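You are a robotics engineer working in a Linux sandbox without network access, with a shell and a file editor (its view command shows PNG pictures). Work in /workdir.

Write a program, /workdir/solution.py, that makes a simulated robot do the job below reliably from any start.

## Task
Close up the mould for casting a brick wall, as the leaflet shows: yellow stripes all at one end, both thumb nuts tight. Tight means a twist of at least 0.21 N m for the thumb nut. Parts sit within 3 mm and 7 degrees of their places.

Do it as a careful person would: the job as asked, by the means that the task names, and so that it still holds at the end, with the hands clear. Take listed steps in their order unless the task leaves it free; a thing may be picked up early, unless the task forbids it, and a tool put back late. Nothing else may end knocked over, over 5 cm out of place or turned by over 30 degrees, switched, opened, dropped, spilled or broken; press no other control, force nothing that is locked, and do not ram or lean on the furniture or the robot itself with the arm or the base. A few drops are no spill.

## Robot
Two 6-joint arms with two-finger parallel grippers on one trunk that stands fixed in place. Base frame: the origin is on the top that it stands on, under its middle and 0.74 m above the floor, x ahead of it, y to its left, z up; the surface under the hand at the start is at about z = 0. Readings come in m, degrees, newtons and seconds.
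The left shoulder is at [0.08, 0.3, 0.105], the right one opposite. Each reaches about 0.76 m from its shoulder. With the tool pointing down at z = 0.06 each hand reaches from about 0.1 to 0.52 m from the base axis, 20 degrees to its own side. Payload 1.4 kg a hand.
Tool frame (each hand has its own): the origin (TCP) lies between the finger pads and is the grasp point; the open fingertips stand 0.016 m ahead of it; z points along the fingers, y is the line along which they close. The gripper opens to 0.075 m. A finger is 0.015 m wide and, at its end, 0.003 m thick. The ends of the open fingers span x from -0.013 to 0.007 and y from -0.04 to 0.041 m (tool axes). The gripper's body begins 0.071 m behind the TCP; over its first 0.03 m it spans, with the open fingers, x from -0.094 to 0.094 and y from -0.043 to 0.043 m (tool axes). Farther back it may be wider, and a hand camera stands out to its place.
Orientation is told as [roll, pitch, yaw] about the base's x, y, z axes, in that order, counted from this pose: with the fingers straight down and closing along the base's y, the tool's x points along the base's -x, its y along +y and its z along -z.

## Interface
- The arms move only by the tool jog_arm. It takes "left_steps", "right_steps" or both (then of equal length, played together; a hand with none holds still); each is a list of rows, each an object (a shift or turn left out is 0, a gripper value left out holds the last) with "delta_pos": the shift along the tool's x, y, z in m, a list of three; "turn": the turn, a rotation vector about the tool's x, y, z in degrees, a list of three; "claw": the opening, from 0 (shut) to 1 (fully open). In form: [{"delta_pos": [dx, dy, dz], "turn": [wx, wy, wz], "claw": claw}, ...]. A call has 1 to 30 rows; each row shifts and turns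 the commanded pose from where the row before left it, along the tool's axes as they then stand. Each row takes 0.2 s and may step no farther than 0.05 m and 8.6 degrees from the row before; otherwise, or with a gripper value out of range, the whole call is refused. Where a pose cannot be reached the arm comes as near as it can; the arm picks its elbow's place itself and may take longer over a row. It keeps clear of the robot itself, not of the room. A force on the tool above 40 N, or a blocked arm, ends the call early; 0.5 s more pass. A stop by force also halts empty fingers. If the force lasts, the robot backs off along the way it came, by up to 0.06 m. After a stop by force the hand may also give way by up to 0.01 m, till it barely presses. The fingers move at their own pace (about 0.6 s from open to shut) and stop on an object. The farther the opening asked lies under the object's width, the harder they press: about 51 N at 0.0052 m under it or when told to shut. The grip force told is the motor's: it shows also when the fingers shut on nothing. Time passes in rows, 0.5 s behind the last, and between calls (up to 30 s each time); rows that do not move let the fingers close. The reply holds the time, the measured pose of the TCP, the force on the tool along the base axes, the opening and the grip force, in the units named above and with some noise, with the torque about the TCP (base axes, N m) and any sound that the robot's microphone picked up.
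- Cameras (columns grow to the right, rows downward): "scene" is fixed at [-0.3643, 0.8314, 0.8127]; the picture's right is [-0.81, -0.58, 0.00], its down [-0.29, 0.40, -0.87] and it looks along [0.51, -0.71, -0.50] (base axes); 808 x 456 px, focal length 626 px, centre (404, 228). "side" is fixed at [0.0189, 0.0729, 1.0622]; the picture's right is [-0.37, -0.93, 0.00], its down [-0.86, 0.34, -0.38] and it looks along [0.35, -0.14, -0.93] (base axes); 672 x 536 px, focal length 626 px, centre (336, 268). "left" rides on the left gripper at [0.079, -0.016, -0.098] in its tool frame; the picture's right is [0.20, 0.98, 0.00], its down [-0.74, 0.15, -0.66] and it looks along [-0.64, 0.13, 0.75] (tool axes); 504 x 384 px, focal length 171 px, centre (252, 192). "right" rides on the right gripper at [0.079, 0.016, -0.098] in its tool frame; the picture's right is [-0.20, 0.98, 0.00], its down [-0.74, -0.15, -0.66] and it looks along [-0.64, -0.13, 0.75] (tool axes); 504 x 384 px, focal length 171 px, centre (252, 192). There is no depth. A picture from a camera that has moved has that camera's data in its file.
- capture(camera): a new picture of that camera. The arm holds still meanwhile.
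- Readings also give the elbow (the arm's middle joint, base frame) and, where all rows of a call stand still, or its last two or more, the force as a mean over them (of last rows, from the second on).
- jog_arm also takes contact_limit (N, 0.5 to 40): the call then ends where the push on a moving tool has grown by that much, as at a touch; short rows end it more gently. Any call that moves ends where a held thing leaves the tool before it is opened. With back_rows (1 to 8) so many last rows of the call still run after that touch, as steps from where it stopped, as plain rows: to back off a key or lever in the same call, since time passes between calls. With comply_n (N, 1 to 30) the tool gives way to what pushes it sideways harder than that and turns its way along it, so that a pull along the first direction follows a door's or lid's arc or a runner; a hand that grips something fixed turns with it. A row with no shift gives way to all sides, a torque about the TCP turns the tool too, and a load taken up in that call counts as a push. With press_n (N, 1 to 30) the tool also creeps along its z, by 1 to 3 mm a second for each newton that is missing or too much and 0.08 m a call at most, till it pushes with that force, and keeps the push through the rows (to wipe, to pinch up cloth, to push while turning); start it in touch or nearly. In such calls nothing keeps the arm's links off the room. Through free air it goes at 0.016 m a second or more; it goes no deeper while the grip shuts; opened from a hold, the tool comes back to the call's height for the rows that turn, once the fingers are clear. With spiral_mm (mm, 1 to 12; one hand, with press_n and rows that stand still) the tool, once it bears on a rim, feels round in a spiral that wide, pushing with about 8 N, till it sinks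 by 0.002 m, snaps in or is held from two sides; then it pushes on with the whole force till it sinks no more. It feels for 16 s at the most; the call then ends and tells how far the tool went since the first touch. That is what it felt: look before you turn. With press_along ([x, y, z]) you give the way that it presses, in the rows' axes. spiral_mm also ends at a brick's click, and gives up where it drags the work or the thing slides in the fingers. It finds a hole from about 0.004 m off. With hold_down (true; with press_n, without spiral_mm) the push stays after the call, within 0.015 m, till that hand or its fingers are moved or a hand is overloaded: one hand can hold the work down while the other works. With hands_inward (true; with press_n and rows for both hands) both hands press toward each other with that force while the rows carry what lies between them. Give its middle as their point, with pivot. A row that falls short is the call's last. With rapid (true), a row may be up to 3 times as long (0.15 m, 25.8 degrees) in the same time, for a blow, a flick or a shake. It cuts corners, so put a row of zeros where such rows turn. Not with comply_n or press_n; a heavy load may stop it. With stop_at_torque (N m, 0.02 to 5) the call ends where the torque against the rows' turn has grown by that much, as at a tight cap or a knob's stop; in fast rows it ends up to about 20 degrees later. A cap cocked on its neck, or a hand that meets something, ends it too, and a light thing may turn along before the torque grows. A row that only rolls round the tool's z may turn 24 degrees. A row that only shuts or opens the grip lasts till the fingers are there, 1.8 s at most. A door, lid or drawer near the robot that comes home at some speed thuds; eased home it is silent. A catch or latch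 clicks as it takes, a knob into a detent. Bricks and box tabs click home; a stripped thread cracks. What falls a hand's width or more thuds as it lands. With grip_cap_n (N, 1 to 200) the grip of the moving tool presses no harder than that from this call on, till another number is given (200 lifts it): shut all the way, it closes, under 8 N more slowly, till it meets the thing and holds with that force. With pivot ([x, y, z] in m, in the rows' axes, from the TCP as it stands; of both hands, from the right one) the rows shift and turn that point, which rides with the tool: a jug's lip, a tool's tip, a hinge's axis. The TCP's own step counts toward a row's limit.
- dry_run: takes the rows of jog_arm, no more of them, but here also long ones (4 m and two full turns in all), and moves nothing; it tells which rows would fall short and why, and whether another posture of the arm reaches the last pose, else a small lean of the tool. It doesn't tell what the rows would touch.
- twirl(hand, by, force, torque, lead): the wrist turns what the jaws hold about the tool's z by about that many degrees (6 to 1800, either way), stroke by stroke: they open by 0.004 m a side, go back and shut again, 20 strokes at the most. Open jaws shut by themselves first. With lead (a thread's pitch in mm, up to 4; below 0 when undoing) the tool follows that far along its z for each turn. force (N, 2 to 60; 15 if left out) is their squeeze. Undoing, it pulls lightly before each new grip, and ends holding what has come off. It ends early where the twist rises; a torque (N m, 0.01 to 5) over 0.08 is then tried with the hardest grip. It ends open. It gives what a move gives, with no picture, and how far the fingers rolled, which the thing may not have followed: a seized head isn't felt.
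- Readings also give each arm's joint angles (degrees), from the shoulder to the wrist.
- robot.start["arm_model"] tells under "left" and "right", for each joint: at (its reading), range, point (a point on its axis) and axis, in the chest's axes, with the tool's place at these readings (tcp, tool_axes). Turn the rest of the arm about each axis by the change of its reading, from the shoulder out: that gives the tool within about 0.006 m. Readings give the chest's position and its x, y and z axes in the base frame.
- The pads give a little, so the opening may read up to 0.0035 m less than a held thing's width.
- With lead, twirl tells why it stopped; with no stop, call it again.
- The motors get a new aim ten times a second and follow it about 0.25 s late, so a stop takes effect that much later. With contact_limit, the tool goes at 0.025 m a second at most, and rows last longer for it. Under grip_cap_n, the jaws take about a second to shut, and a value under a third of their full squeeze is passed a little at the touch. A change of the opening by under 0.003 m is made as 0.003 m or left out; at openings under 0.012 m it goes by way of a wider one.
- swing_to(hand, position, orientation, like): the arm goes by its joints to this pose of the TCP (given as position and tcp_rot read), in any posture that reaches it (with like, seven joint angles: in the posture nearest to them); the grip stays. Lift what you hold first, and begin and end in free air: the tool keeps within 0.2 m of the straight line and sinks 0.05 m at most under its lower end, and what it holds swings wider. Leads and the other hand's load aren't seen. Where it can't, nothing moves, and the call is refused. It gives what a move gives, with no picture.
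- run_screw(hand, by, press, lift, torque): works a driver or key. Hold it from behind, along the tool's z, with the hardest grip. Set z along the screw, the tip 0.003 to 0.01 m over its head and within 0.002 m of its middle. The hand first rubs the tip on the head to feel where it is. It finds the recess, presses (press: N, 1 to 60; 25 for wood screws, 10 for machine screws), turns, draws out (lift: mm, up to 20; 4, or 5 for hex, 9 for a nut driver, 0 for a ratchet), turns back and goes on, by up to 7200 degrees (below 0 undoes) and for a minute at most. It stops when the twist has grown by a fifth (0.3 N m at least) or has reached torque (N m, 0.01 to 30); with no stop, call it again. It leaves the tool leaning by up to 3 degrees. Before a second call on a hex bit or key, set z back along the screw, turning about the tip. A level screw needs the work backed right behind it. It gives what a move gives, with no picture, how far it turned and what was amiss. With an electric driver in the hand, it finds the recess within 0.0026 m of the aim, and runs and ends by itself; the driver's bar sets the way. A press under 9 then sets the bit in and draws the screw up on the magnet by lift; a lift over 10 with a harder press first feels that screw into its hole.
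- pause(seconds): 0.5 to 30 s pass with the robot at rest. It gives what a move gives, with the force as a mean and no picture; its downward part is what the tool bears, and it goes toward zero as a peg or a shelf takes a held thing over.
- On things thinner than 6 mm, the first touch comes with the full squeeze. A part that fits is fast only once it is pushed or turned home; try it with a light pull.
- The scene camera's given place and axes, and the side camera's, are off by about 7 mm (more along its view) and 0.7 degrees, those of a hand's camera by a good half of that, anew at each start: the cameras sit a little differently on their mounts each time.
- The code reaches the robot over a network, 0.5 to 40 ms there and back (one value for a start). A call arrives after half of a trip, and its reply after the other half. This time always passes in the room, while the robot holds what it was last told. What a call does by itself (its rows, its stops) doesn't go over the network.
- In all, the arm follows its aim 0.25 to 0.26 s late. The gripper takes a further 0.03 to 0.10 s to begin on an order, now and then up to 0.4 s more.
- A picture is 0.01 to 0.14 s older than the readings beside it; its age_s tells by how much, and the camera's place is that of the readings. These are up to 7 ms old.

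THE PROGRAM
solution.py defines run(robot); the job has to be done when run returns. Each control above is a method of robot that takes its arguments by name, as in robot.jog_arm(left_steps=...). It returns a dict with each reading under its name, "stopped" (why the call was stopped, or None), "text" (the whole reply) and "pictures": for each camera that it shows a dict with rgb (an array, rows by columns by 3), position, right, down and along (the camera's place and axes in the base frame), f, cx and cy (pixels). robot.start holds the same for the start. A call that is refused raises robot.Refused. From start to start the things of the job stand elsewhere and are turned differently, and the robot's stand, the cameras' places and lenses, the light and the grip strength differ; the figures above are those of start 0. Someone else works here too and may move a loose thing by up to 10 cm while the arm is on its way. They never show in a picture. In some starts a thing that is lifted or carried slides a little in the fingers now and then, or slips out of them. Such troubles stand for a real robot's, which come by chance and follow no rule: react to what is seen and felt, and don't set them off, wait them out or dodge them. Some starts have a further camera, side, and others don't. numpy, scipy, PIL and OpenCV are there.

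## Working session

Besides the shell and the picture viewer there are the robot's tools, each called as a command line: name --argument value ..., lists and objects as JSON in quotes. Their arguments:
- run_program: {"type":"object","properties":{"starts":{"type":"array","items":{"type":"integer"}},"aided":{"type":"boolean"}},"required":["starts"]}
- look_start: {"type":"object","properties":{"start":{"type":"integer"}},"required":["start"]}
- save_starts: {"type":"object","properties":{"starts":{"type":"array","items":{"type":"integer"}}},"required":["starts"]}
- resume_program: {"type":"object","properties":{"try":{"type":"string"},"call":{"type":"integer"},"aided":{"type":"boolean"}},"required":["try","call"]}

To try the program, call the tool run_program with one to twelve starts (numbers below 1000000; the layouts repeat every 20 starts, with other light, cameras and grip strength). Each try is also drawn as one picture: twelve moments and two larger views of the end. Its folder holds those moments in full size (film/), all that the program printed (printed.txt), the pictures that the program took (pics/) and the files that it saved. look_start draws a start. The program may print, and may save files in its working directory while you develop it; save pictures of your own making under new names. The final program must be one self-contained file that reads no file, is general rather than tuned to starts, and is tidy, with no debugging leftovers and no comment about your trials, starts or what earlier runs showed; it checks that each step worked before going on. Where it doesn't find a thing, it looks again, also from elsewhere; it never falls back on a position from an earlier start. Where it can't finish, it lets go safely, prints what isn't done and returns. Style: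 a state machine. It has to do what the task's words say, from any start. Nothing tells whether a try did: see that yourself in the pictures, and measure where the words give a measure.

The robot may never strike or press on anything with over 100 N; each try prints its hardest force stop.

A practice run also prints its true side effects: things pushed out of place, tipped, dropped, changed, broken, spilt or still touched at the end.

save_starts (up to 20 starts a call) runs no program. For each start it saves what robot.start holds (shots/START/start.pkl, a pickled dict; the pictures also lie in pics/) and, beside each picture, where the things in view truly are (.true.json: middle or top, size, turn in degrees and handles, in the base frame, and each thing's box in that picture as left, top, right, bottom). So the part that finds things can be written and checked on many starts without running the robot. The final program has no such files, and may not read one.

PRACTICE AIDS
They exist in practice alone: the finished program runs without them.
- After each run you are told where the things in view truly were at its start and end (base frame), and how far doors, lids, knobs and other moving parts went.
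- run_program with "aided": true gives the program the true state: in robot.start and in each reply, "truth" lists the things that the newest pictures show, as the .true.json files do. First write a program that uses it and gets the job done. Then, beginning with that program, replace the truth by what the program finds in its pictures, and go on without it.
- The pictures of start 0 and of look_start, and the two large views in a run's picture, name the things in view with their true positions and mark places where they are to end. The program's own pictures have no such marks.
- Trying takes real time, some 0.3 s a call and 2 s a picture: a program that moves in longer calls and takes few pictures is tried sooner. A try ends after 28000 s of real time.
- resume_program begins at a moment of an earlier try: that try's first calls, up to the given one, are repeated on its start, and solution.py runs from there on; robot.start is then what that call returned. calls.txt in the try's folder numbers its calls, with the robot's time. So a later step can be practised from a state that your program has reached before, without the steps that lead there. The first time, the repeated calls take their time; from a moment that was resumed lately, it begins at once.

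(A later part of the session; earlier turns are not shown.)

```bash
cd /workdir && cat src/j_job*
```

```text
from i_moves import *


# ---------------------------------------------------------------------------
# The job as a state machine: each state does one thing and returns the next.
# ---------------------------------------------------------------------------

# How far a thing may have shifted and turned unseen.
JUST_GRIPPED = np.r_[2 * MM, 0.5 * MM, 0.01 * MM, 1e-4, 1e-4, 0.5 * DEG]
IN_HAND = np.r_[0.4 * MM, 0.3 * MM, 0.3 * MM, 0.2 * DEG, 0.3 * DEG, 0.2 * DEG]
SLID = np.r_[0.5 * MM, 0.3 * MM, 1.5 * MM, 0.2 * DEG, 0.5 * DEG, 0.2 * DEG]
SWUNG = np.r_[2 * MM, 0.4 * MM, 2 * MM, 0.3 * DEG, 2.5 * DEG, 0.3 * DEG]
NUDGED = np.r_[MM, MM, 1e-5, 1e-4, 1e-4, 0.35 * DEG]
ON_STUD = np.r_[0.3 * MM, 0.3 * MM, 0.5 * MM, 1e-4, 1e-4, 1e-4]

SOFT_GRIP, FULL_GRIP = 18, 200
TIGHT, SNUG = 0.21, 0.3


def level_frame(tool):
    """An upright frame at the tool, with its y axis along the closing line of the fingers."""
    return flat(*tool[:2, 3], np.arctan2(-tool[0, 1], tool[1, 1]), tool[2, 3])


class Job:
    def __init__(self, robot):
        self.robot, self.place = robot, Workplace(robot)
        self.seats = leaflet_seats()
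        self.seat, self.arm = self.seats[0], self.place.right
        self.move = self.shove = self.stroke = self.turning = self.last_seen = None

    @property
    def stack(self):
        return self.place.of_kind(BASE) + [seat.part for seat in self.seats if seat.part]

    @property
    def loose(self):
        return [thing for thing in self.place.besides(*self.stack) if thing.kind in KINDS]

    @property
    def next_seats(self):
        """The empty seats of the leaflet's first unfinished step."""
        empty = [seat for seat in self.seats if not seat.part]
        return [seat for seat in empty if seat.step == empty[0].step]

    def seat_pose(self, seat, height=0.0):
        return self.place.of_kind(seat.on)[0].pose @ seat.place @ shift(z=height)

    def offset(self, thing, seat=None):
        """Where a thing is in its seat's frame."""
        end = self.seat_pose(seat or self.seat)
        return step_of(inverse(end) @ nearest_alike(thing.kind, thing.pose, end))

    def fill(self, seat, part):
        """Count the part as placed if it sits in the seat."""
        offset = self.offset(part, seat)
        if norm(offset[:2]) < seat.play and -2.5 * MM < offset[2] < seat.thread + 2 * MM and norm(offset[3:]) < 5 * DEG:
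            seat.part, part.askew = part, False
            part.pose = self.seat_pose(seat, offset[2] * (part.kind is NUT)) @ flat(*offset[:2], offset[5])

    def lose(self, thing):
        self.place.things, self.last_seen = self.place.besides(thing), thing.middle
        for seat in (seat for seat in self.seats if seat.part is thing):
            seat.part = None
        if thing.kind is NUT:
            self.turning = None

    def go(self, tool):
        joints = self.arm.joints_at(tool)
        if self.arm.room(joints) < 0 or not any(self.place.travel(self.arm, joints) for _ in range(2)):
            raise Trouble(f"the {self.arm.side} arm found no free way")

    def back_away(self):
        """Draw the hand back out of what is round it, as far as the arm reaches; with a load, straight up if it can."""
        arm = self.arm
        goals = backed_off(arm.pose, np.array([[1], [0.7], [0.4]]) * BACK_OFF)
        if arm.held:
            raised = shift(z=np.array([[0.5], [1]]) * BACK_OFF) @ arm.pose
            if np.isfinite(stance_costs(arm, raised, arm.width, self.place.obstacles(arm))[0]):
                goals = raised[-1]
        goals = goals[arm.room(arm.joints_at(goals)) > 0]
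        if len(goals):
            arm.slide(goals[0], 0.008)

    def see_stack(self, view, others):
        """Follow small shifts of what has been built so far."""
        firm = [thing for thing in self.stack if thing.kind is not NUT]
        nuts, before = [thing for thing in self.stack if thing.kind is NUT], firm[0].pose
        found, expected = fit([view], firm, others + nuts, before, NUDGED)
        for nut in nuts:
            nut.pose = firm[0].pose @ inverse(before) @ nut.pose
        if expected > 60 and found < 0.5:
            self.place.mould_lost = True
            note(view, "lost", firm, f"{found:.2f}", expected, truth(self, firm[0]))  # dbg
            raise Trouble("the mould is not where it was")
        self.seen = found  # dbg

    def check_round(self, views):
        """Take a closer look at each part that could have moved and that the pictures do not show in its place."""
        place = self.place
        plugged = [seat.part for seat in self.seats if seat.part and seat.plugged]
        for thing in place.review(views, self.loose + plugged):
            self.lose(thing)
            if place.confirm(thing):
                place.things.append(thing)

    def note_seated(self):
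        for seat in self.next_seats:
            for part in self.loose:
                if part.kind is seat.kind and not seat.part and self.place.of_kind(BASE):
                    self.fill(seat, part)

    # Deciding what to do.

    def choose(self):
        """Go on with the first thing on the leaflet that is not done."""
        place = self.place
        self.note_seated()
        if self.turning is None and all(seat.part for seat in self.seats if seat.kind is NUT):
            one, other = (seat for seat in self.seats if seat.kind is NUT)
            self.turning = [(one, self.start_nut), (other, self.run_down), (one, self.run_down),
                            (one, self.snug), (other, self.snug), (one, self.tighten)]
        self.seat = self.turning[0][0] if self.turning else [*self.next_seats, self.seat][0]
        self.seat.tries += 1
        if self.seat.tries > MOST_TRIES:
            return self.park
        if not place.things:
            return self.calibrate
        wanted = {seat.kind for seat in self.next_seats}
        if BASE in place.missing() or place.missing() and self.last_seen is not None:
            return self.search
        if self.turning:
            return self.reach_nut
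        if not wanted:
            return self.inspect
        return self.plan if wanted & {part.kind for part in self.loose} else self.search

    def plan(self):
        """Decide on the next part, and on how to bring it. One that has fallen on the mould comes first."""
        place = self.place
        parts = sorted(self.loose, key=lambda part: norm(part.middle - place.right.shoulder))
        pairs = [(seat, part) for seat in self.next_seats for part in parts if part.kind is seat.kind]
        fallen = [(seat, part) for seat, part in pairs if floor_under(self.stack, part.middle) > 0]
        pairs = sorted(fallen, key=lambda pair: norm(self.offset(*pair[::-1])[:2])) or pairs
        for seat, part in pairs:
            end = self.seat_pose(seat)
            self.move = Planner(place, part, 0.5 * max(seat.tries - 4, 0)).plan(end, hover_height(seat, end))
            print("==", seat.kind.name, self.move.arm.side, round(self.move.cost, 1), "lean", round(180 - tilt_of(self.move.grasp.pose) / DEG), "" if self.move.spot is None else "relay")  # dbg
            if np.isfinite(self.move.cost):
                self.seat, self.arm = seat, self.move.arm
                return self.approach
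        self.shove = Planner(place, part).best_shove()
        if self.shove:
            self.arm = self.shove.arm
            return self.push_out
        self.lose(part)
        raise Trouble(f"no hand can bring the {part.kind.name}")

    # Finding out where things are.

    def calibrate(self):
        place = self.place
        if place.right.mat_colour is None:
            place.find_mat()
        for arm, count in ((place.right, 16), (place.left, 11)):
            if not arm.calibrated:
                self.arm = arm
                place.calibrate(arm, count)
            if not place.right.calibrated:
                raise Trouble("the grid on the mat could not be made out")
        self.arm = place.right
        return self.identify

    def identify(self):
        place = self.place
        views, place.views = [view for view in place.views if view.arm.calibrated], []
        place.things += find_leaflet(views)
        for kind in SEARCH_ORDER:
            place.identify(kind, views)
        place.things += [Thing(RESTS, shift(z=-PLATE.rest) @ plate.pose) for plate in place.of_kind(PLATE)]
        print("missing", [kind.name for kind in place.missing()])  # dbg
        return self.search if place.missing() else self.choose

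    def search(self):
        """Look for what is missing: in its seat, round where it was last seen, then all over the table."""
        place, spot, ruled_out = self.place, self.last_seen, []
        rounds = [(arm, 10, WORK_SPAN) for arm in place.arms_for(place.right.shoulder)]
        if spot is not None:
            arm = place.arms_for(spot)[0]
            rounds[:0] = [(arm, count, span_round(spot, reach)) for count, reach in ((5, 0.12), (7, 0.24))]
            for seat in (seat for seat in self.next_seats if seat.kind in place.missing() and place.of_kind(BASE)):
                guess = Thing(seat.kind, self.seat_pose(seat, seat.thread))
                if norm((guess.middle - spot)[:2]) < 0.02 and place.confirm(guess):
                    place.things.append(guess)
        for arm, count, span in rounds:
            if place.missing():
                views = place.survey(arm, count, span)
                self.check_round(views)
                for kind in sorted(place.missing(), key=lambda kind: kind is not self.seat.kind):
                    place.recover(kind, views, span, ruled_out)
                print("  searched", span.ravel() * 1000, [kind.name for kind in place.missing()])  # dbg
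        self.last_seen = None
        if {BASE, self.seat.kind} & set(place.missing()):
            raise Trouble(f"the {place.missing()[0].name} was not found")
        return self.choose

    def find_mould(self):
        """Find the mould again by its uppermost large part, and move all that sits on it along."""
        place, stack = self.place, self.stack
        top = [thing for thing in stack if thing.kind.large][-1]
        others, span = place.besides(*stack), span_round(top.middle, 0.2)
        views = place.survey(self.arm, 8, span)
        trials = []
        for pose in [top.pose] + [lead.pose for lead, _ in find(views, top.kind, others, 3, span, top.pose[2, 3])]:
            group = [Thing(thing.kind, pose @ inverse(top.pose) @ thing.pose) for thing in stack]
            trials.append((fit(nearest_views(views, pose[:3, 3], others, 5), group, others, pose, ON_TABLE)[0], group))
        found, group = max(trials, key=lambda trial: trial[0])
        print("  mould", [round(trial[0], 2) for trial in trials], truth(self, group[0]))  # dbg
        if found < 0.55:
            raise Trouble("the mould was not found")
        for thing, moved in zip(stack, group):
            thing.pose = moved.pose
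        place.mould_lost = False
        return self.lay_aside if self.arm.held else self.choose

    # Taking a part.

    def push_out(self):
        """With shut fingers, ease a part that lies too close to something into the open."""
        place, shove, arm = self.place, self.shove, self.arm
        print("== shove", shove.part.kind.name, arm.side, shove.way * 1000, round(180 - tilt_of(shove.start) / DEG), truth(self, shove.part))  # dbg
        place.rest(place.other(arm))
        arm.set_fingers(0)
        self.go(backed_off(shove.start))
        place.look(arm)
        self.lose(shove.part)
        for goal in (shove.start, shift(*shove.way) @ shove.start):
            if all(arm.slide(goal, 0.005, contact_limit=12) for _ in range(2)):
                raise Trouble(f"the {shove.part.kind.name} could not be pushed all the way")
            print("  shoved", (arm.pose - shove.start)[:3, 3] * 1000, arm.force)  # dbg
        self.last_seen += shove.way / 2
        self.back_away()
        return self.choose

    def approach(self):
        """Bring the open hand over the part, and see that it and its neighbours are still there."""
        place, move, arm, part = self.place, self.move, self.arm, self.move.part
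        place.rest(place.other(arm))
        arm.set_fingers(move.grasp.opening(move.gap))
        self.go(backed_off(move.taking))
        view, before, first_try = place.look(arm), part.pose, self.seat.tries < 3
        found, _ = slide_to_edges([view], part, place.besides(part))
        note(view, "approach", [part], f"{found:.2f} {merit(evidence([view], part, place.besides(part)))[0]:.2f}", (part.pose - before)[:3, 3] * 1000, truth(self, part))  # dbg
        near = [thing for thing in self.loose if norm(thing.middle - part.middle) < 0.12 + thing.kind.radius]
        gone = place.review([view], [thing for thing in near if thing is not part and first_try])
        if found < (0.7 if part.kind.large else 0.45) * (1 if first_try else 0.75):
            gone.append(part)
        for thing in gone:
            self.lose(thing)
        if gone:
            raise Trouble(f"the {gone[-1].kind.name} is not where it was")
        move.taking = part.pose @ inverse(before) @ move.taking
        return self.grip

    def grip(self):
        move, arm, part = self.move, self.arm, self.move.part
        miss = np.inf
        for _ in range(3):
            touched = arm.slide(move.taking, 0.006, contact_limit=12)
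            before, miss = miss, norm((arm.pose - move.taking)[:3, 3])
            if miss < 2.5 * MM or touched and before - miss < 3 * MM:
                break
        print("  at grasp", step_of(inverse(move.taking) @ arm.pose) * MD, arm.force)  # dbg
        if miss < 4.5 * MM:
            arm.set_fingers(0, grip_cap_n=SOFT_GRIP if part.kind.soft else FULL_GRIP)
        if miss >= 4.5 * MM or not -4.5 * MM < arm.width - move.grasp.width < 2 * MM:
            self.lose(part)
            arm.set_fingers(move.grasp.opening(move.gap))
            raise Trouble(f"the fingers missed the {part.kind.name}")
        return self.lift

    def lift(self):
        """See how the part sits between the pads, which have centred it and turned it square; then raise it."""
        place, grasp, arm, part = self.place, self.move.grasp, self.arm, self.move.part
        view = place.look(arm)
        before = part.middle  # dbg
        planned = nearest_alike(part.kind, part.pose, arm.pose @ inverse(grasp.pose)) @ grasp.pose
        slip = motion(step_of(inverse(arm.pose) @ planned) * [1, 0, 1, 0, 1, 0])
        squash = np.diag([1, min((arm.width + 0.3 * MM) / grasp.width, 1) if part.kind.soft else 1, 1, 1])
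        load = Thing(part.kind, arm.pose @ slip @ inverse(grasp.pose) @ squash)
        place.things.remove(part)
        fit([view], [load], place.things, level_frame(arm.pose), SWUNG if part.askew else JUST_GRIPPED)
        gripped = inverse(arm.pose) @ load.pose @ inverse(squash)
        arm.held = Hold(part.kind, gripped, gripped, squash, arm.width)
        note(view, "grip", [load], f"w{arm.width * 1000:.1f}", (load.middle - before) * 1000, arm.held.pose[:3, 3] * 1000)  # dbg
        self.back_away()
        return self.carry if self.move.spot is None else self.put_down

    # Bringing it to its seat.

    def aim_for(self, height):
        """The tool's pose that holds the load upright at a height over its seat."""
        held, pose = self.arm.held, self.seat_pose(self.seat, height) @ shift(*self.seat.bias)
        return nearest_alike(held.kind, pose, self.move.leaving @ held.pose) @ inverse(held.pose)

    @property
    def is_home(self):
        return self.offset(self.arm.load)[2] < self.seat.thread + 2 * MM

    def see_load(self, view):
        """See how the load sits in the hand; it may have slid down between the pads, and a long one may have swung."""
        arm, held, others = self.arm, self.arm.held, self.place.things
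        start, frame, large = arm.pose @ held.gripped, level_frame(arm.pose), held.kind.large
        load = Thing(held.kind, start @ held.squash)
        found, expected = fit([view], [load], others, arm.pose, IN_HAND)
        needed = max(0.7, found + 0.18)
        for drop, pitch in itertools.product((3, 5.5, 8), (-8, -4, 0, 4, 8) if large else (0,)):
            if needed < 0.97:
                change = frame @ shift(z=-drop * MM) @ turn(1, pitch * DEG) @ inverse(frame)
                trial = Thing(held.kind, change @ start @ held.squash)
                share, shown = fit([view], [trial], others, frame, SWUNG if large else SLID, (4,) * large + FIT_SCALES)
                share *= np.sqrt(min(shown / (expected + 1e-6), 1))
                if share > needed:
                    print("  slid", round(found, 2), round(share, 2), (trial.middle - load.middle) * 1000)  # dbg
                    load, needed = trial, share
                    found = share  # dbg
                    held.gripped = inverse(arm.pose) @ load.pose @ inverse(held.squash)
        held.pose = inverse(arm.pose) @ load.pose @ inverse(held.squash)
        self.found = found  # dbg

    def sight(self):
        """Look at the load over its seat."""
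        view = self.place.look(self.arm)
        arm, before = self.arm, self.stack[0].pose  # dbg
        self.see_load(view)
        self.see_stack(view, [self.arm.load])
        seen, found = self.seen, self.found  # dbg
        change = step_of(arm.held.pose @ inverse(arm.held.gripped))  # dbg
        note(view, "sight", [arm.load, *self.stack], f"{seen:.2f} {found:.2f}", (self.stack[0].pose - before)[:2, 3] * 1000, change * MD, self.offset(arm.load) * MD, truth(self, arm.load))  # dbg

    def carry(self):
        self.go(self.aim_for(hover_height(self.seat, self.seat_pose(self.seat))))
        return self.align

    def align(self):
        arm, seat = self.arm, self.seat
        self.sight()
        for _ in range(2):
            arm.slide(self.aim_for(seat.depth + 3 * MM), 0.004)
            self.sight()
            offset = self.offset(arm.load)
            if norm(offset[:2]) + abs(offset[5]) * seat.kind.size[0] / 2 < 0.7 * MM:
                break
        return self.engage

    def feel_round(self, width):
        """Press the load down lightly in a spiral; true if it was felt to sink."""
        arm = self.arm
        ending = arm.play([arm.aim] * 3, press_n=5, spiral_mm=width, press_along=(-arm.pose[2, :3]).tolist())
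        print("  spiral", self.offset(arm.load) * MD, arm.force)  # dbg
        return "sank" in (ending or "")

    def engage(self):
        """Lower the load into the mouth of its guide, feeling for it if it bears on the rim."""
        arm, mouth = self.arm, self.seat.depth - 1.5 * MM
        arm.slide(self.aim_for(self.seat.depth - 4 * MM), 0.002, pressing=True)
        print("  first", self.offset(arm.load) * MD, arm.force)  # dbg
        before = self.offset(arm.load)[2]
        if before > mouth:
            sank = self.feel_round(4)
            if self.offset(arm.load)[2] > max(mouth, before - 3 * MM, 9 * MM * sank):
                self.sight()  # dbg
                raise Trouble(f"the {self.seat.kind.name} did not go in")
        return self.sink

    def sink(self):
        """Lower the load down its guide, feeling round once if it catches on the way."""
        arm, seat, felt = self.arm, self.seat, False
        for _ in range(10):
            before = self.offset(arm.load)[2]
            if before < seat.thread + 0.5 * MM:
                break
            arm.slide(self.aim_for(max(before - 6 * MM, seat.thread - 1.5 * MM)), 0.002, pressing=True)
            print("  down", self.offset(arm.load) * MD, arm.force)  # dbg
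            if before - self.offset(arm.load)[2] < 1.5 * MM:
                if felt or self.is_home:
                    break
                felt = True
                self.feel_round(2)
        self.sight()  # dbg
        if self.offset(arm.load)[2] > seat.thread + 5 * MM:
            raise Trouble(f"the {seat.kind.name} has jammed")
        return self.release

    def let_go(self, pose):
        arm, part = self.arm, self.move.part
        arm.slide(arm.pose)
        arm.held, part.pose, part.askew = None, pose, False
        self.place.things.append(part)
        arm.set_fingers(self.move.grasp.opening(LEAVING_GAP))
        self.back_away()

    def release(self):
        """Let go and see that the part sits in its place."""
        arm, part, seat = self.arm, self.move.part, self.seat
        went_home = self.is_home
        self.let_go(nearest_alike(seat.kind, self.seat_pose(seat, seat.thread), arm.load.pose))
        self.lose(part)
        view = self.place.look(arm)
        self.see_stack(view, [part])
        part.pose = nearest_alike(seat.kind, self.seat_pose(seat, seat.thread), part.pose)
        found, _ = fit([view], [part], self.stack, part.pose, NUDGED)
        note(view, "released", [part, *self.stack], f"{found:.2f}", self.offset(part) * MD, truth(self, part))  # dbg
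        if went_home and found > 0.4:
            self.fill(seat, part)
            seat.bias = np.clip(seat.bias - self.offset(part)[:2] / 2, -1.5 * MM, 1.5 * MM) * (not seat.part)
        if not seat.part:
            raise Trouble(f"the {seat.kind.name} may not sit in its place")
        self.place.things.append(part)
        self.last_seen = None
        return self.choose

    def lay_aside(self):
        Planner(self.place, self.move.part).lay_aside(self.move)
        return self.put_down

    def put_down(self):
        """Set the load down on the table, to take it afresh."""
        arm, move = self.arm, self.move
        rest = nearest_alike(move.part.kind, move.spot, move.leaving @ arm.held.pose)
        self.go(backed_off(rest @ inverse(arm.held.pose)))
        self.see_load(self.place.look(arm))
        arm.slide(shift(z=8 * MM) @ rest @ inverse(arm.held.pose), 0.004)
        arm.slide(shift(z=-1.5 * MM) @ rest @ inverse(arm.held.pose), 0.003, contact_limit=10)
        self.let_go(shift(*(arm.load.pose - rest)[:2, 3]) @ rest)
        if tilt_of(rest) > 2 * DEG:
            self.lose(move.part)
        return self.choose

    def lower(self):
        """Lower the load onto whatever lies under it, and let go."""
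        arm = self.arm
        arm.slide(shift(z=-arm.load.foot[2]) @ arm.pose, 0.005, contact_limit=10)
        self.let_go(arm.load.pose)
        self.lose(self.move.part)
        return self.choose

    # Turning the thumb nuts.

    def see_nut(self):
        """How far the nut is above its seat."""
        seat, nut = self.seat, self.seat.part
        view = self.place.look(self.arm)
        self.see_stack(view, [])
        seen = self.seen  # dbg
        trials = []
        for height in (self.offset(nut)[2], *spaced(0, THREAD, 2 * MM)):
            trial = Thing(NUT, self.seat_pose(seat, height))
            trials.append((fit([view], [trial], self.place.besides(nut), trial.pose, ON_STUD)[0], trial.pose))
            if trials[0][0] > 0.7:
                break
        found, nut.pose = max(trials, key=lambda trial: trial[0])
        note(view, "nut", [nut, *self.stack], f"{seen:.2f} {found:.2f}", self.offset(nut)[:3] * 1000, truth(self, nut))  # dbg
        if found < 0.45:
            self.lose(nut)
            raise Trouble("the thumb nut is not on its stud")
        return self.offset(nut)[2]

    def hand_at_nut(self, angle):
        return self.seat.part.pose @ turn(2, -angle) @ self.stroke.start

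    def reach_nut(self):
        place, nut = self.place, self.seat.part
        nut.pose = self.seat_pose(self.seat, self.offset(nut)[2])
        self.stroke = longest_stroke(place, nut)
        if not self.stroke:
            raise Trouble("no hand can turn the thumb nut")
        self.arm = arm = self.stroke.arm
        print("==", self.turning[0][1].__name__, arm.side, round(self.stroke.sweep / DEG), "lean", round(180 - tilt_of(self.stroke.start) / DEG))  # dbg
        place.rest(place.other(arm))
        arm.set_fingers(NUT_OPENING)
        self.go(backed_off(self.hand_at_nut(0)))
        self.see_nut()
        arm.slide(self.hand_at_nut(0), 0.008)
        return self.turning[0][1]

    def grip_nut(self):
        arm = self.arm
        arm.slide(self.hand_at_nut(0), 0.005)
        arm.set_fingers(0, grip_cap_n=FULL_GRIP)
        if not 0.025 < arm.width < 0.032:
            raise Trouble("the fingers missed the thumb nut")

    def end_stroke(self, angle):
        """Open the fingers after a stroke of up to this angle, and return how far it went."""
        arm, nut = self.arm, self.seat.part
        turned = wrap(yaw_of(self.hand_at_nut(angle / 2)) - yaw_of(arm.pose)) + angle / 2
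        print("  turn", round(angle / DEG), round(turned / DEG), (arm.pose - self.hand_at_nut(turned))[:3, 3] * 1000, arm.force)  # dbg
        arm.slide(arm.pose)
        arm.set_fingers(NUT_OPENING)
        nut.pose = shift(z=-PITCH * turned / (2 * np.pi)) @ nut.pose
        return turned

    def turn_nut(self, angle, pace):
        """One stroke and the way back. True if the nut's resistance ended it."""
        arm = self.arm
        self.grip_nut()
        angles = angle * eased(int(angle / pace) + 2)
        poses = shift(z=-PITCH * angles / (2 * np.pi)) @ self.hand_at_nut(angles)
        stopped = arm.play(arm.told_pose(poses), rapid=bool(pace > 8 * DEG), stop_at_torque=SNUG)
        turned = self.end_stroke(angle)
        arm.play(arm.told_pose(self.hand_at_nut(turned * (1 - eased(int(abs(turned) / (20 * DEG)) + 2)))), rapid=True)
        return bool(stopped)

    def start_nut(self):
        """Screw the nut half way down, so that it stays on if the other one tips the plate."""
        return self.run_down(THREAD / 2)

    def run_down(self, gap=0.3 * MM):
        """Screw the nut down to just over its collar, so that it does not tip the plate."""
        for _ in range(int(3 * THREAD / PITCH * np.pi / self.stroke.sweep) + 3):
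            height = self.see_nut()
            angle = min((height - gap) / PITCH * 2 * np.pi, self.stroke.sweep)
            if angle < 60 * DEG or self.turn_nut(angle, 14 * DEG) and height < 2 * MM:
                return self.leave_nut
        raise Trouble("the thumb nut does not go down")

    def snug(self):
        for _ in range(int(4 * np.pi / self.stroke.sweep) + 2):
            height = self.see_nut()
            if self.turn_nut(self.stroke.sweep, 5 * DEG) and height < 2.5 * MM:
                return self.tighten
        raise Trouble("the thumb nut does not come to bear")

    def tighten(self):
        """Wind the nut on in small steps, measuring the twist at rest, till it is well over what counts as tight."""
        arm, twist = self.arm, 0
        self.turning[0] = self.seat, self.snug
        self.see_nut()
        self.grip_nut()
        log = []  # dbg
        for angle in np.arange(2.5 * DEG, min(self.stroke.sweep, 75 * DEG), 2.5 * DEG):
            stopped = arm.play([arm.told_pose(self.hand_at_nut(angle))] * 2, pressing=True)
            twist = max(twist, arm.torque[2])
            log.append("%.2f" % arm.torque[2])  # dbg
            if stopped or twist > 2.3 * TIGHT or norm((arm.pose - self.hand_at_nut(angle))[:2, 3]) > 5 * MM:
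                break
        print("  prove", *log)  # dbg
        self.end_stroke(angle)
        if twist < 1.7 * TIGHT:
            raise Trouble("the thumb nut is not tight yet")
        return self.leave_nut

    def leave_nut(self):
        self.back_away()
        self.turning.pop(0)
        return self.choose

    # Ending, and going on after a trouble.

    def inspect(self):
        """Look the finished mould over; a part that has come out is fetched again."""
        self.check_round(self.place.close_views(self.place.of_kind(PLATE)[0], 3, 0.07))
        self.note_seated()
        return self.choose if self.next_seats else self.park

    def park(self):
        for arm in self.place.arms:
            self.place.rest(arm)
        return self.report

    def report(self):
        undone = [f"step {seat.step}, {seat.kind.name} not placed" for seat in self.seats if not seat.part]
        if self.turning != []:
            undone.append("thumb nuts not tight")
        print(f"Not done: {'; '.join(undone)}." if undone else "The mould is closed up and both thumb nuts are tight.")

    def recover(self):
        """Get the hand clear. A load is tried once more, then laid down to be taken afresh."""
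        arm, move = self.arm, self.move
        if not arm.held and arm.claw == 0:
            arm.set_fingers(arm.width + 0.014)
        self.back_away()
        if self.place.mould_lost and self.seat.tries < MOST_TRIES:
            return self.find_mould
        if not arm.held:
            return self.choose
        move.failures += 1
        if move.failures == 1 and move.spot is None:
            return self.carry
        return self.lay_aside if move.failures < 5 else self.lower

    def work(self, state):
        """Run the states. A refused call, or a fit or reach with no solution, is a trouble like any other."""
        while state:
            checkpoint(self, state)  # dbg
            try:
                state = state()
            except (Trouble, self.robot.Refused, ValueError) as trouble:
                print(f"Trouble: {trouble}.")
                if isinstance(trouble, Dropped):
                    self.lose(self.arm.load)
                    self.arm.held = None
                self.seat.tries += 1
                state = self.recover if self.seat.tries < MOST_TRIES + 8 else self.report


def run(robot):
    job = Job(robot)
    job.work(job.calibrate)
```

```bash
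cd /workdir && cat build.py; cat dev/t264.py; cat dev/lg.sh; cat dev/wrap.py
```

```text
import sys,glob,re
parts=[]
for f in sorted(glob.glob('/workdir/src/[a-z]_*.py')):
    s=re.sub(r'^from [a-z]_\w+ import \*\n','',open(f).read(),flags=re.M)
    if len(sys.argv)==1: s=re.sub(r'^.*# dbg\n','',s,flags=re.M)
    parts.append(s.strip('\n'))
for f in sys.argv[1:]:
    parts.append(f if '=' in f else open(f'/workdir/dev/{f}.py').read())
open('/workdir/solution.py','w').write('\n\n\n'.join(parts)+'\n')
def START(job):
    for arm in job.place.arms:
        arm.reply=job.robot.start; arm.aim=arm.reading; arm.claw=min(arm.width/FULL_OPENING,1); arm.correction=np.eye(4)
    for s in job.seats: s.bias=np.zeros(2)
    job.lose(job.place.of_kind(PLATE)[0]); job.last_seen=job.stack[0].middle+[.05,0,0]; job.seat.tries=2
    job.work(job.choose)
#!/bin/bash
# usage: lg.sh run [grep pattern]
for d in /workdir/runs/$1*; do echo "## $(basename $d)"; grep -v '^\[[0-9]* [0-9]*s\]\|^    \|^  File' $d/log.txt | sed 's/  */ /g; s/\[ /[/g; s/\b0\.0\b/0/g' | grep -E "${2:-.}" | cut -c1-${W:-170}; done
import re, pickle, time, traceback, os, sys, io, glob, builtins
np.set_printoptions(suppress=True,linewidth=200,precision=1,floatmode='fixed',sign='-')
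MD=np.array([1000]*3+[1/DEG]*3)
RESUME=None; STOP=None; START=None; SHOW=0
LOG=open('log.txt','w',buffering=1) if os.path.basename(os.getcwd())!='dev' else sys.stdout
def print(*a,**k): builtins.print(*a,file=LOG,**k)
class Spy:
    def __init__(s, robot):
        s.robot=robot; s.start=robot.start; s.Refused=robot.Refused; s.n=0; s.t=0; s.truths=[]
    def __getattr__(s,name):
        f=getattr(s.robot,name)
        def call(**k):
            prev=s.__dict__.get('last'); r=f(**k); s.n+=1
            if name!='capture': s.last=r
            if 'out of reach' in r['text'] and prev:
                sd='left' if 'left_steps' in k else 'right'; P=read_pose(prev,sd); J=[]
                for row in k[sd+'_steps']: P=P@motion(np.r_[row['delta_pos'],np.array(row['turn'])*DEG]); J.append(joints_for(sd,P)/DEG)
                print('   [reach]',s.n,[l for l in r['text'].split('\n') if 'out of reach' in l][0][50:400],np.round(J)[:,3].astype(int),np.round(J)[:,4].astype(int))
            0; s.t=r.get('time_s',s.t)
            if name=='capture':
                p=r['pictures'][k['camera']]; os.makedirs('im',exist_ok=True); p['path']=os.path.abspath(f'im/{s.n}.png')
                if r.get('truth'): s.truths.append((s.n,[{k:t.get(k) for k in('name','centre','yaw','tilt','foot_top_z')} for t in r['truth'] if t['name'] in NAMES]))
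            if r.get('stopped'): print('   [stop]',s.n,name,r['stopped'])
            for l in r['text'].split('\n'):
                if l and not l.startswith(('left_','right_','chest','time_s','stopped','left joints','right joints','the right tool went','the left tool went')) and name!='capture' and l[:12] not in s.__dict__.setdefault('odd',[]):
                    print('   [text]',s.n,l[:150])
                    if not any(w in l.lower() for w in('sound','heard','thud','click','crack')): s.odd.append(l[:12])
            return r
        return call
_vi=View.__init__
def _init(s,p,pose):
    _vi(s,p,pose); s.path=p.get('path')
    if s.path: cv2.imwrite(s.path,np.uint8(np.round(s.rgb)))
View.__init__=_init
def _get(s):
    d={k:v for k,v in s.__dict__.items() if k not in('rgb','logs','lines','gradient','grain','tints')}
    for k in('free','robot'): d[k]=cv2.imencode('.png',d[k])[1]
    return d
def _set(s,d):
    s.__dict__.update(d); s.rgb=cv2.imread(s.path)
    for k in('free','robot'): s.__dict__[k]=cv2.imdecode(d[k],0)
View.__getstate__=_get; View.__setstate__=_set
ALLK={k.name:k for k in globals().values() if isinstance(k,Kind)}
class Pk(pickle.Pickler):
    def persistent_id(s,o):
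        if isinstance(o,Spy): return 'robot'
        if isinstance(o,Kind): return o.name
        if isinstance(o,type) and globals().get(o.__name__) is o and o.__name__[0].isupper() and o is not Rotation: return 'c:'+o.__name__
        if isinstance(o,dict) and 'pictures' in o: return pickle.dumps({k:v for k,v in o.items() if k not in('pictures','truth','text')})
        if isinstance(o,dict) and 'rgb' in o and 'cx' in o: return pickle.dumps(dict(o,rgb=None))
class Up(pickle.Unpickler):
    robot=None
    def persistent_load(s,i):
        if isinstance(i,bytes): i=pickle.loads(i); return dict(i,rgb=np.zeros((384,504,3),np.uint8)) if 'rgb' in i else i
        return s.robot if i=='robot' else globals()[i[2:]] if i[:2]=='c:' else ALLK[i]
def save(o,name):
    with open(name,'wb') as f: Pk(f).dump(o)
def restore(name,robot=None):
    u=Up(open(name,'rb')); u.robot=robot; return u.load()
class Done(BaseException): pass
def checkpoint(job,state):
    os.makedirs('ck',exist_ok=True); n=job.robot.n
    save((job,state.__name__),f'ck/{n}.pkl'); print(f'[{n} {job.robot.t:.0f}s] {state.__name__}')
    if STOP and STOP(job,state.__name__): raise Done
def note(view,tag,things,*a):
    os.makedirs('nt',exist_ok=True); n=os.path.basename(view.path)[:-4]
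    save((view,tag,things),f'nt/{n}.pkl'); print(' ',n,tag,*a)
def keep(views,tag,before,others,thing):
    os.makedirs('kp',exist_ok=True); save((views,tag,before,others,thing),f'kp/{os.path.basename(views[0].path)[:-4]}.pkl')
DROP=None; NUM=int(re.search(r'start(\d+)',os.getcwd())[1]) if re.search(r'start(\d+)',os.getcwd()) else 0; RNG=np.random.default_rng(NUM)
_carry=Job.carry
def carry_(self):
    if DROP and self.seat.tries<2 and DROP(self):
        arm=self.arm; way=free_way(arm,arm.joints_at(self.aim_for(hover_height(self.seat,self.seat_pose(self.seat)))),self.place.obstacles(arm),self.place.random)
        if way is not None:
            u=RNG.random()**2*(len(way)-1); i=int(u); arm.follow([*way[:i+1],way[i]+(u-i)*(way[i+1]-way[i])])
            held,arm.held=arm.held,None; print('INJECT',held.kind.name,round(u/(len(way)-1),2),arm.pose[:3,3]*1000)
            arm.play([arm.aim]*3,arm.width+.012); arm.set_fingers(0); arm.held=held; raise Dropped('injected')
    return _carry(self)
carry_.__name__='carry'; Job.carry=carry_
NAMES={'mould clamp base':BASE,'lower mould half':LOWER,'upper mould half':UPPER,'plywood clamp plate':PLATE,'window core':WINDOW,'door core':DOOR,'round vent core':VENT,'pressure collar':COLLAR,'thumb nut':NUT,'air riser':RISER,'pouring cup':CUP}
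def truth(job,thing):
    place=getattr(job,'place',job); robot=place.right.robot
    if not robot or not robot.truths: return ''
    o=np.round((-place.stand[:3,3]-[.235,.185,0])/.05)*.05*[1,1,0]+[.235,.185,0]
    L=[t for n,T in robot.truths[-1:] for t in T if NAMES.get(t['name']) is thing.kind]
    if not L: return '-'
    t=min(L,key=lambda t:norm(t['centre']-o-thing.middle))
    return f"T{(t['centre']-o-thing.middle)*1000} {t['tilt']}"
def run(robot):
    import warnings; warnings.simplefilter("ignore"); robot=Spy(robot); t0=time.time()
    try:
        if RESUME:
            robot.n=RESUME[1]; job,name=restore(glob.glob(f'/workdir/runs/{RESUME[0]}*/ck/{RESUME[1]}.pkl')[0],robot)
        else: job,name=Job(robot),'calibrate'
        if START: START(job)
        else:
            for _ in range(3):
                try: job.work(getattr(job,name)); break
                except Exception: print(traceback.format_exc()); builtins.print('EXC',traceback.format_exc()[-80:]); name='recover'
    except Done: pass
    except Exception: print(traceback.format_exc()); builtins.print(traceback.format_exc()[-200:])
    pickle.dump(robot.truths,open('truths.pkl','wb'))
    print('END',robot.n,'calls',robot.t,'s; real',round(time.time()-t0),'MB',__import__('resource').getrusage(0).ru_maxrss//1024,'cpu',round(time.process_time()))
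TOPPLE=None
_plan=Job.plan
def plan_(self):
    todo=self.__dict__.setdefault('todo',dict(TOPPLE(self)) if TOPPLE else {})
    for part in sorted(self.loose,key=lambda p:-tilt_of(p.pose)):
        if todo.get(part.kind.name) and part.kind in [s.kind for s in self.next_seats]:
            k=part.kind; todo[k.name]-=1; way=ways_to_lie(k)[1 if part.pose[2,2]>.9 else 2]
            pose=part.pose; part.pose=turn(0,np.pi); P=Planner(self.place,part); part.pose=pose
            taking=P.stances(part.pose); best=None
            for pose in P.free_poses(25):
                mv=P.link(taking,P.stances(flat(*pose[:2,3],RNG.uniform(0,7))@way),31*DEG)
                if best is None or mv.cost<best.cost: best=mv
            if np.isfinite(best.cost):
                best.spot=best.leaving@inverse(best.grasp.pose); best.spot[2,3]-=Thing(k,best.spot).foot[2]
                print('TOPPLE',k.name,round(best.cost),round(tilt_of(best.spot)/DEG)); self.move,self.arm=best,best.arm; self.seat.tries=0
                return self.approach
    return _plan(self)
plan_.__name__='plan'; Job.plan=plan_
```

```bash
cd /workdir && cat src/g_grasps.py src/i_moves.py
```

```text
from f_finding import *


# ---------------------------------------------------------------------------
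# Choosing how to hold a part, so that it can be both taken and put down.
# ---------------------------------------------------------------------------

TIP_CORNERS = np.array([[x, 0, FINGERTIP] for x in FINGER[0, 1:3]])
TIP_COUNT = int((FINGER_BEADS[:, 2] > -0.015).sum())
TIP_FLOOR = 1.5 * MM
TAKING_GAP, LEAVING_GAP, BACK_OFF = 7 * MM, 3.5 * MM, 0.042
WRIST_GIVE = 15 * DEG
# How far from a long part's middle it is held: to seat it, and merely to get it out of a tight place.
MIDDLE_GRASPS, END_GRASPS = (0, 0.02, 0.04), (0.07, 0.085, 0.1)


@dataclass
class Grasp:
    """The tool's pose in the part's frame, and the part's width between the fingers."""
    pose: np.ndarray
    width: float
    cost: float

    def opening(self, gap):
        return min(self.width + 2 * gap, FULL_OPENING)


def grasps_of(kind, tilt=0.0):
    """The grasps for a part that lies at this tilt, and for all its poses from there to upright."""
    large = kind.large
    covered = min(kind.size[2] - kind.grip, 0.014)
    azimuths = {np.pi: (0, np.pi / 2), 2 * np.pi: (0, np.pi)}.get(kind.period, (0,))
    leans = np.arange(-180, 181, 7.5) * DEG
    leans = leans[np.abs(leans) < (40 * DEG if large else tilt + 55 * DEG)]
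    reaches = np.array(MIDDLE_GRASPS + END_GRASPS)
    reaches = reaches[reaches <= large * (kind.size[0] / 2 - 0.01)]
    grasps = []
    for azimuth, lean, along in itertools.product(azimuths, leans, np.union1d(-reaches, reaches)):
        pose = flat(along, 0, azimuth, kind.grip + covered / 2) @ turn(1, lean) @ POINT_DOWN
        pose = pose @ shift(MM, 0, covered / 2 - FINGERTIP)
        pose[2, 3] += max(kind.grip - 3 * MM * (kind.grip > 0.01) - carry(pose, TIP_CORNERS)[:, 2].min(), 0)
        grasps.append(Grasp(pose, np.ptp(kind.corners @ pose[:3, 1]), (lean / 0.5) ** 2 + (along / 0.03) ** 2))
    if abs(np.cos(tilt)) < 0.2:
        for spin, side in itertools.product(np.arange(0, kind.period + 1e-3, 7.5 * DEG), (-np.pi / 2, np.pi / 2)):
            by_the_ends = shift(*kind.middle) @ turn(2, spin) @ turn(0, side) @ POINT_DOWN
            grasps.append(Grasp(by_the_ends @ shift(MM, 0, 6 * MM - FINGERTIP), kind.size[2], 12.0))
    return grasps


def alike(kind, pose):
    """The poses in which the thing looks just as it does in this one."""
    poses = pose @ turn(2, np.arange(0, 2 * np.pi - 1e-6, kind.period or 10 * DEG))
    if kind.two_ended and pose[2, 2] < 0.7:
        poses = np.concatenate([poses, end_over_end(kind, poses)])
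    return poses


def above_floor(tools, opening, floor):
    """The tool poses, raised where the open fingertips would come too near the floor."""
    low = carry(tools, TIP_CORNERS)[..., 2].min(-1) - np.abs(tools[..., 2, 1]) * (opening / 2 + FINGER[0, 3])
    return shift(z=np.maximum(floor + TIP_FLOOR - low, 0)) @ tools


def backed_off(tools, distance=BACK_OFF):
    return shift(*np.moveaxis(unit(UP - tools[..., :3, 2]) * distance, -1, 0)) @ tools


def given_way(tools):
    """The tool poses while pressing down: the soft wrist lets a leaning hand sink flatter."""
    return tools @ turn(1, WRIST_GIVE * tools[..., 2, 0])


def stance_costs(arm, stops, opening, obstacles):
    """How awkward it is for the hand to pass through each column of tool poses; inf where it cannot."""
    joints = arm.joints_at(stops)
    room = arm.room(joints).min(0)
    costs = np.full(len(room), np.inf)
    able = (room > 2.5 * DEG) & (np.abs(stops[0, :, 2, 1]) < 0.55) & (stops[0, :, 2, 2] < -0.3)
    if able.any():
        joints = joints[:, able]
        balls = arm.beads(joints, opening)
        tips = np.r_[:TIP_COUNT, len(FINGER_BEADS):len(FINGER_BEADS) + TIP_COUNT]
        at_tips = clearance(balls[..., tips, :] + [0, 0, 4 * MM, 0], obstacles, 6 * MM).min(0)
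        elsewhere = arm_clearance(arm, joints, np.delete(balls, tips, -2), obstacles, 0.025).min(0)
        cost = (3 * (1 - at_tips / (6 * MM)) ** 2 + 4 * (1 - elsewhere / 0.025) ** 4
                + np.maximum(1 - room[able] / (15 * DEG), 0) ** 2 + 0.2 * (joints[0, :, 5] / 2) ** 2)
        costs[able] = np.where((at_tips > 1.5 * MM) & (elsewhere > 3 * MM), cost, np.inf)
    return costs


def best_stances(arm, grasps, thing, obstacles, gap, rise=None, shallow=False):
    """For each grasp the least cost of holding the thing where it is, and the tool's pose for that.

    With a rise the hand also has to come straight down from that height, and to press.
    If shallow, the fingertips reach only just below the thing's middle.
    """
    openings = np.round([grasp.opening(gap) for grasp in grasps], 4)
    tools = alike(thing.kind, thing.pose)[:, None] @ np.array([grasp.pose for grasp in grasps])
    floor = thing.foot[2]
    tools = above_floor(tools, openings, floor + shallow * min(thing.middle[2] - floor - 2 * MM, 6 * MM))
    costs, slant = np.full(tools.shape[:2], np.inf), np.abs(tools[..., 2, 1])
    for opening in np.unique(openings):
        chosen = (slant < slant.min(0) + 0.08) & (openings == opening)
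        stops = [backed_off(tools[chosen], distance) for distance in (0, BACK_OFF / 2, BACK_OFF)]
        if rise:
            stops += [shift(z=height) @ tools[chosen] for height in (rise / 2, rise)] + [given_way(tools[chosen])]
        costs[chosen] = in_batches(lambda some: stance_costs(arm, some.swapaxes(0, 1), opening, obstacles),
                                   np.stack(stops, 1), 60)
    costs += 10 * slant ** 2
    best = costs.argmin(0), np.arange(len(grasps))
    return costs[best], tools[best]
from h_workplace import *


# ---------------------------------------------------------------------------
# The steps of the leaflet, and planning one pick and place.
# ---------------------------------------------------------------------------

THREAD, PITCH = 7 * MM, 1.25 * MM
MOST_TRIES = 22


@dataclass(eq=False)
class Seat:
    """Where a part belongs on another, how deep it sinks after meeting what guides it, and how far beside to aim."""
    step: int
    kind: Kind
    on: Kind
    place: np.ndarray
    depth: float
    part: Thing = None
    tries: int = 0
    bias: np.ndarray = field(default_factory=lambda: np.zeros(2))

    @property
    def thread(self):
        """How much of that depth has to be screwed."""
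        return THREAD if self.kind is NUT else 0.0

    @property
    def play(self):
        """How far sideways its part may be seen; over a shallow recess a little more means that it rides on the rim."""
        return 1.2 * MM if self.depth < 5 * MM and self.tries < MOST_TRIES / 2 else 2.5 * MM

    @property
    def plugged(self):
        """Whether its part is merely stuck into a hole, from where a knock can take it."""
        return self.on is not BASE and not self.kind.large


def leaflet_seats():
    rows = [(2, LOWER, BASE, (0, 0, 9), 3),
            (3, WINDOW, LOWER, (*WINDOWS[0], 5), 7), (3, VENT, LOWER, (*VENT_HOLE, 5), 7),
            (3, WINDOW, LOWER, (*WINDOWS[1], 5), 7), (3, DOOR, LOWER, (*DOORWAY, 5), 7),
            (4, UPPER, LOWER, (0, 0, 18), 12),
            (5, PLATE, BASE, (0, 0, 43), 37),
            *[(6, COLLAR, BASE, (x, 0, 53), 27) for x in STUDS],
            *[(7, NUT, BASE, (x, 0, 63), 17) for x in STUDS],
            *[(8, RISER, PLATE, (*at, 0.5), 9.5) for at in AIR_HOLES], (8, CUP, PLATE, (*GATE, 0.3), 9.7)]
    return [Seat(step, kind, on, shift(*np.array(at) * MM), depth * MM) for step, kind, on, at, depth in rows]


@dataclass
class Move:
    """Which arm takes which part in which grasp, and where it puts it."""
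    cost: float
    arm: Arm
    part: Thing
    grasp: Grasp
    taking: np.ndarray
    leaving: np.ndarray
    spot: np.ndarray = None
    gap: float = TAKING_GAP
    failures: int = 0


@dataclass
class Shove:
    """How shut fingers push a part along the table: the tool's pose behind the part, and its way from there."""
    arm: Arm
    part: Thing
    start: np.ndarray
    way: np.ndarray


def nearest_alike(kind, pose, wanted):
    """Of the poses in which the thing looks as it does in this one, the one least turned from the wanted one."""
    if kind.two_ended and pose[:3, 2] @ wanted[:3, 2] < 0:
        pose = end_over_end(kind, pose)
    relative = inverse(pose) @ wanted
    yaw = np.arctan2(relative[1, 0] - relative[0, 1], relative[0, 0] + relative[1, 1])
    return pose @ turn(2, yaw - wrap(yaw, kind.period) if kind.period else yaw)


def hover_height(seat, pose):
    return max(seat.depth + (0.016 if seat.kind.large else 0.011), WAY_HEIGHT - pose[2, 3])


class Planner:
    """Plans how to bring one part to a pose: in one grasp, or by way of free spots on the table.

    With some whim it prefers other grasps than last time.
    """

    def __init__(self, place, part, whim=0.0):
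        self.place, self.part, self.grasps = place, part, grasps_of(part.kind, tilt_of(part.pose))
        turns = np.array([grasp.pose[:3, :3] for grasp in self.grasps])
        self.apart = np.arccos(np.clip((np.einsum("aij,bij->ab", turns, turns) - 1) / 2, -1, 1))
        self.obstacles = {arm: place.obstacles(arm, [part], place.rest_joints(place.other(arm)))
                          for arm in place.arms_for(part.middle)}
        for grasp in self.grasps:
            grasp.cost += whim * place.random.random()

    def stances(self, pose, gap=TAKING_GAP, **more):
        return {arm: best_stances(arm, self.grasps, Thing(self.part.kind, pose), obstacles, gap, **more)
                for arm, obstacles in self.obstacles.items()}

    def link(self, taking, leaving, slack=0.0):
        """The best move between two sets of stances. With slack the part may be let go that much tilted."""
        extra = np.where(self.apart < slack, 40 * self.apart ** 2, np.inf)
        np.fill_diagonal(extra, 0)
        moves = []
        for arm in self.obstacles:
            costs = (taking[arm][0] + [grasp.cost for grasp in self.grasps])[:, None] + leaving[arm][0] + extra
            held, left = np.unravel_index(costs.argmin(), costs.shape)
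            moves.append(Move(costs[held, left] + 0.3 * (arm is self.place.left), arm, self.part, self.grasps[held],
                              taking[arm][1][held], leaving[arm][1][left]))
        return min(moves, key=lambda move: move.cost)

    def free_poses(self, count):
        """Poses for the part to rest in on the table, the roomiest and handiest first."""
        kind, random = self.part.kind, self.place.random
        ways = np.array([way for way in ways_to_lie(kind) if way[2, 2] > min(self.part.pose[2, 2], 0.9) - 0.5])
        spots = random.uniform(*WORK_SPAN + [[0.05], [-0.05]], (3000, 2))
        poses = flat(*spots.T, random.uniform(-np.pi, np.pi, len(spots))) @ random.choice(ways, len(spots))
        balls, obstacles = part_beads(kind), self.obstacles[self.place.right]
        room = in_batches(lambda some: clearance(moved_beads(some, balls), obstacles, 0.04, -1), poses)
        reach = np.array([norm(poses[:, :3, 3] - arm.shoulder) for arm in self.place.arms])
        unhandy = np.maximum(np.abs(reach - 0.32) - 0.08, 0)
        unhandy = unhandy.sum(0) if norm(self.part.middle - self.place.right.shoulder) > 0.45 else unhandy[1]
        order = np.argsort(unhandy - 2 * room + 0.05 * random.random(len(room)))
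        return poses[order[room[order] > 0.012][:count]]

    def plan(self, end, rise):
        """The move to make first, with the cost of the whole plan."""
        choices = []
        for extra, gap, shallow in ((0, TAKING_GAP, False), (2, LEAVING_GAP, False), (4, LEAVING_GAP, True)):
            taking = self.stances(self.part.pose, gap, shallow=shallow)
            choices.append((extra + min(costs.min() for costs, _ in taking.values()), gap, taking))
            if choices[-1][0] < 5:
                break
        least, gap, taking = min(choices, key=lambda choice: choice[0])
        kind, leaving = self.part.kind, self.stances(end, LEAVING_GAP, rise=rise)
        for costs, tools in leaving.values():
            costs += 6 * (tilt_of(tools) < 140 * DEG) * (not kind.top_heavy)
            costs += [20 * (abs(grasp.pose[0, 3]) > END_GRASPS[0] - 0.015) for grasp in self.grasps]
        best, stages = self.link(taking, leaving), [(leaving, 0.0, 0.0)]
        for tried, pose in enumerate(self.free_poses(80 if np.isfinite(least) else 0)):
            if best.cost < 7 + 0.3 * tried + 0.02 * tried ** 2:
                break
            there = self.stances(pose)
            slack = 31 * DEG if pose[2, 2] < 0.9 else 16 * DEG * (kind.topples and not kind.top_heavy)
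            onward = 3 + min(self.link(there, *stage).cost + rest for *stage, rest in stages)
            stages.append((there, slack, onward))
            first = self.link(taking, there, slack)
            first.cost += onward
            first.spot = first.leaving @ inverse(first.grasp.pose)
            first.spot[2, 3] -= Thing(kind, first.spot).foot[2]
            best = min(best, first, key=lambda move: move.cost)
        best.gap = gap
        return best

    def lay_aside(self, move):
        """Change the move so that it ends on a free spot on the table."""
        for pose in self.free_poses(80):
            there = Thing(self.part.kind, pose)
            costs, tools = best_stances(move.arm, [move.grasp], there, self.obstacles[move.arm], TAKING_GAP)
            if costs[0] < 4:
                move.spot, move.leaving = pose, tools[0]
                return
        raise Trouble(f"there is no room to lay the {self.part.kind.name} aside")

    def ways_out(self):
        """The free ways along the table for the part, first those after which it is easiest to take."""
        part = self.part
        headings = yaw_of(part.pose) + np.arange(0, 360, 90 if part.kind.large else 22.5) * DEG
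        ways = np.vstack([length * turn(2, headings)[:, :3, 0] for length in (0.03, 0.06, 0.1)[:2 + part.kind.large]])
        poses = shift(*np.moveaxis(np.linspace(0, ways, 8), -1, 0)) @ part.pose
        rooms = clearance(moved_beads(poses, part_beads(part.kind)), self.obstacles[self.place.right], 0.04, -1)
        free = rooms.min(0) > min(rooms[0, 0], 4 * MM) - 2 * MM
        efforts = [min(15, *(costs.min() for costs, _ in self.stances(pose).values())) - 60 * room
                   + 20 * min(abs(norm(pose[:3, 3] - arm.shoulder) - 0.32) for arm in self.obstacles)
                   for pose, room in zip(poses[-1, free], rooms[-1, free])]
        return ways[free][np.argsort(efforts)]

    def best_shove(self):
        """How to push the part out of a place where no hand can take it, or None."""
        part, body = self.part, obstacles_of(self.part)
        angles = np.array(list(itertools.product((-20, 0, 20, 40), range(-120, 121, 30), (-25, 0, 25)))).T * DEG
        heights = part.foot[2] + 2 * MM, part.middle[2] - 2 * MM
        for way in self.ways_out():
            behind = part.middle - np.outer(np.arange(0, part.kind.radius, MM), unit(way))
            rear, shoves = behind[np.min([solid.distance(behind) for solid in body], 0) < MM][-1], []
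            for (arm, obstacles), gap, z in itertools.product(self.obstacles.items(), (0.01, 0.017, 0.025), heights):
                spot, run_up = np.r_[rear[:2], z], gap * unit(way)
                tools = above_floor(hand_poses(arm, spot - run_up, *angles) @ shift(z=-FINGERTIP), 0, part.foot[2])
                down = [backed_off(tools, distance) for distance in (0, BACK_OFF / 2, BACK_OFF)]
                along = [shift(*(way + run_up) * share) @ tools for share in (0.25, 0.5, 0.75, 1)]
                costs = (stance_costs(arm, np.array(down), 0, obstacles + body) + (np.pi - tilt_of(tools)) ** 2
                         + stance_costs(arm, np.array(along + [backed_off(along[-1])]), 0, obstacles) + 50 * (gap + z))
                shoves.append((costs.min(), Shove(arm, part, tools[costs.argmin()], way + run_up - 5 * MM * unit(way))))
            cost, shove = min(shoves, key=lambda choice: choice[0])
            if np.isfinite(cost):
                return shove


NUT_OPENING = 0.046


@dataclass
class Stroke:
    """How a hand turns a nut: its pose in the nut's frame at the start, and how far it can turn from there."""
    arm: Arm
    start: np.ndarray
    sweep: float


def longest_stroke(place, nut):
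    """The stroke that turns a nut farthest with an upright hand, or None."""
    gap, best, stroke = 5 * DEG, 0, None
    turns = turn(2, -np.arange(0, 4 * np.pi, gap))
    for arm in place.arms_for(nut.middle):
        obstacles = place.obstacles(arm, [nut], place.rest_joints(place.other(arm)))
        for grasp in (grasp for grasp in grasps_of(NUT) if grasp.cost < 2):
            hands = turns @ grasp.pose
            stops = np.array([nut.pose @ hands, backed_off(nut.pose @ hands)])
            able = stance_costs(arm, stops, NUT_OPENING, obstacles) < 2.5
            edges = np.flatnonzero(np.diff(np.r_[0, able, 0])).reshape(-1, 2)
            for first, after in edges:
                sweep = min((after - first - 1) * gap, 230 * DEG)
                if sweep / (1 + 3 * grasp.cost) > best:
                    best, stroke = sweep / (1 + 3 * grasp.cost), Stroke(arm, hands[first], sweep)
    return stroke
```

```bash
cd /workdir && python3 build.py wrap 'RESUME=("045_start264",257)' t264 && ls runs | tail -8 && python3 -c "
import ast;ast.parse(open('solution.py').read())"
```

```text
042_start270
042_start273
042_start275
042_start277
043_start268
044_start268
045_start264
046_start264
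```

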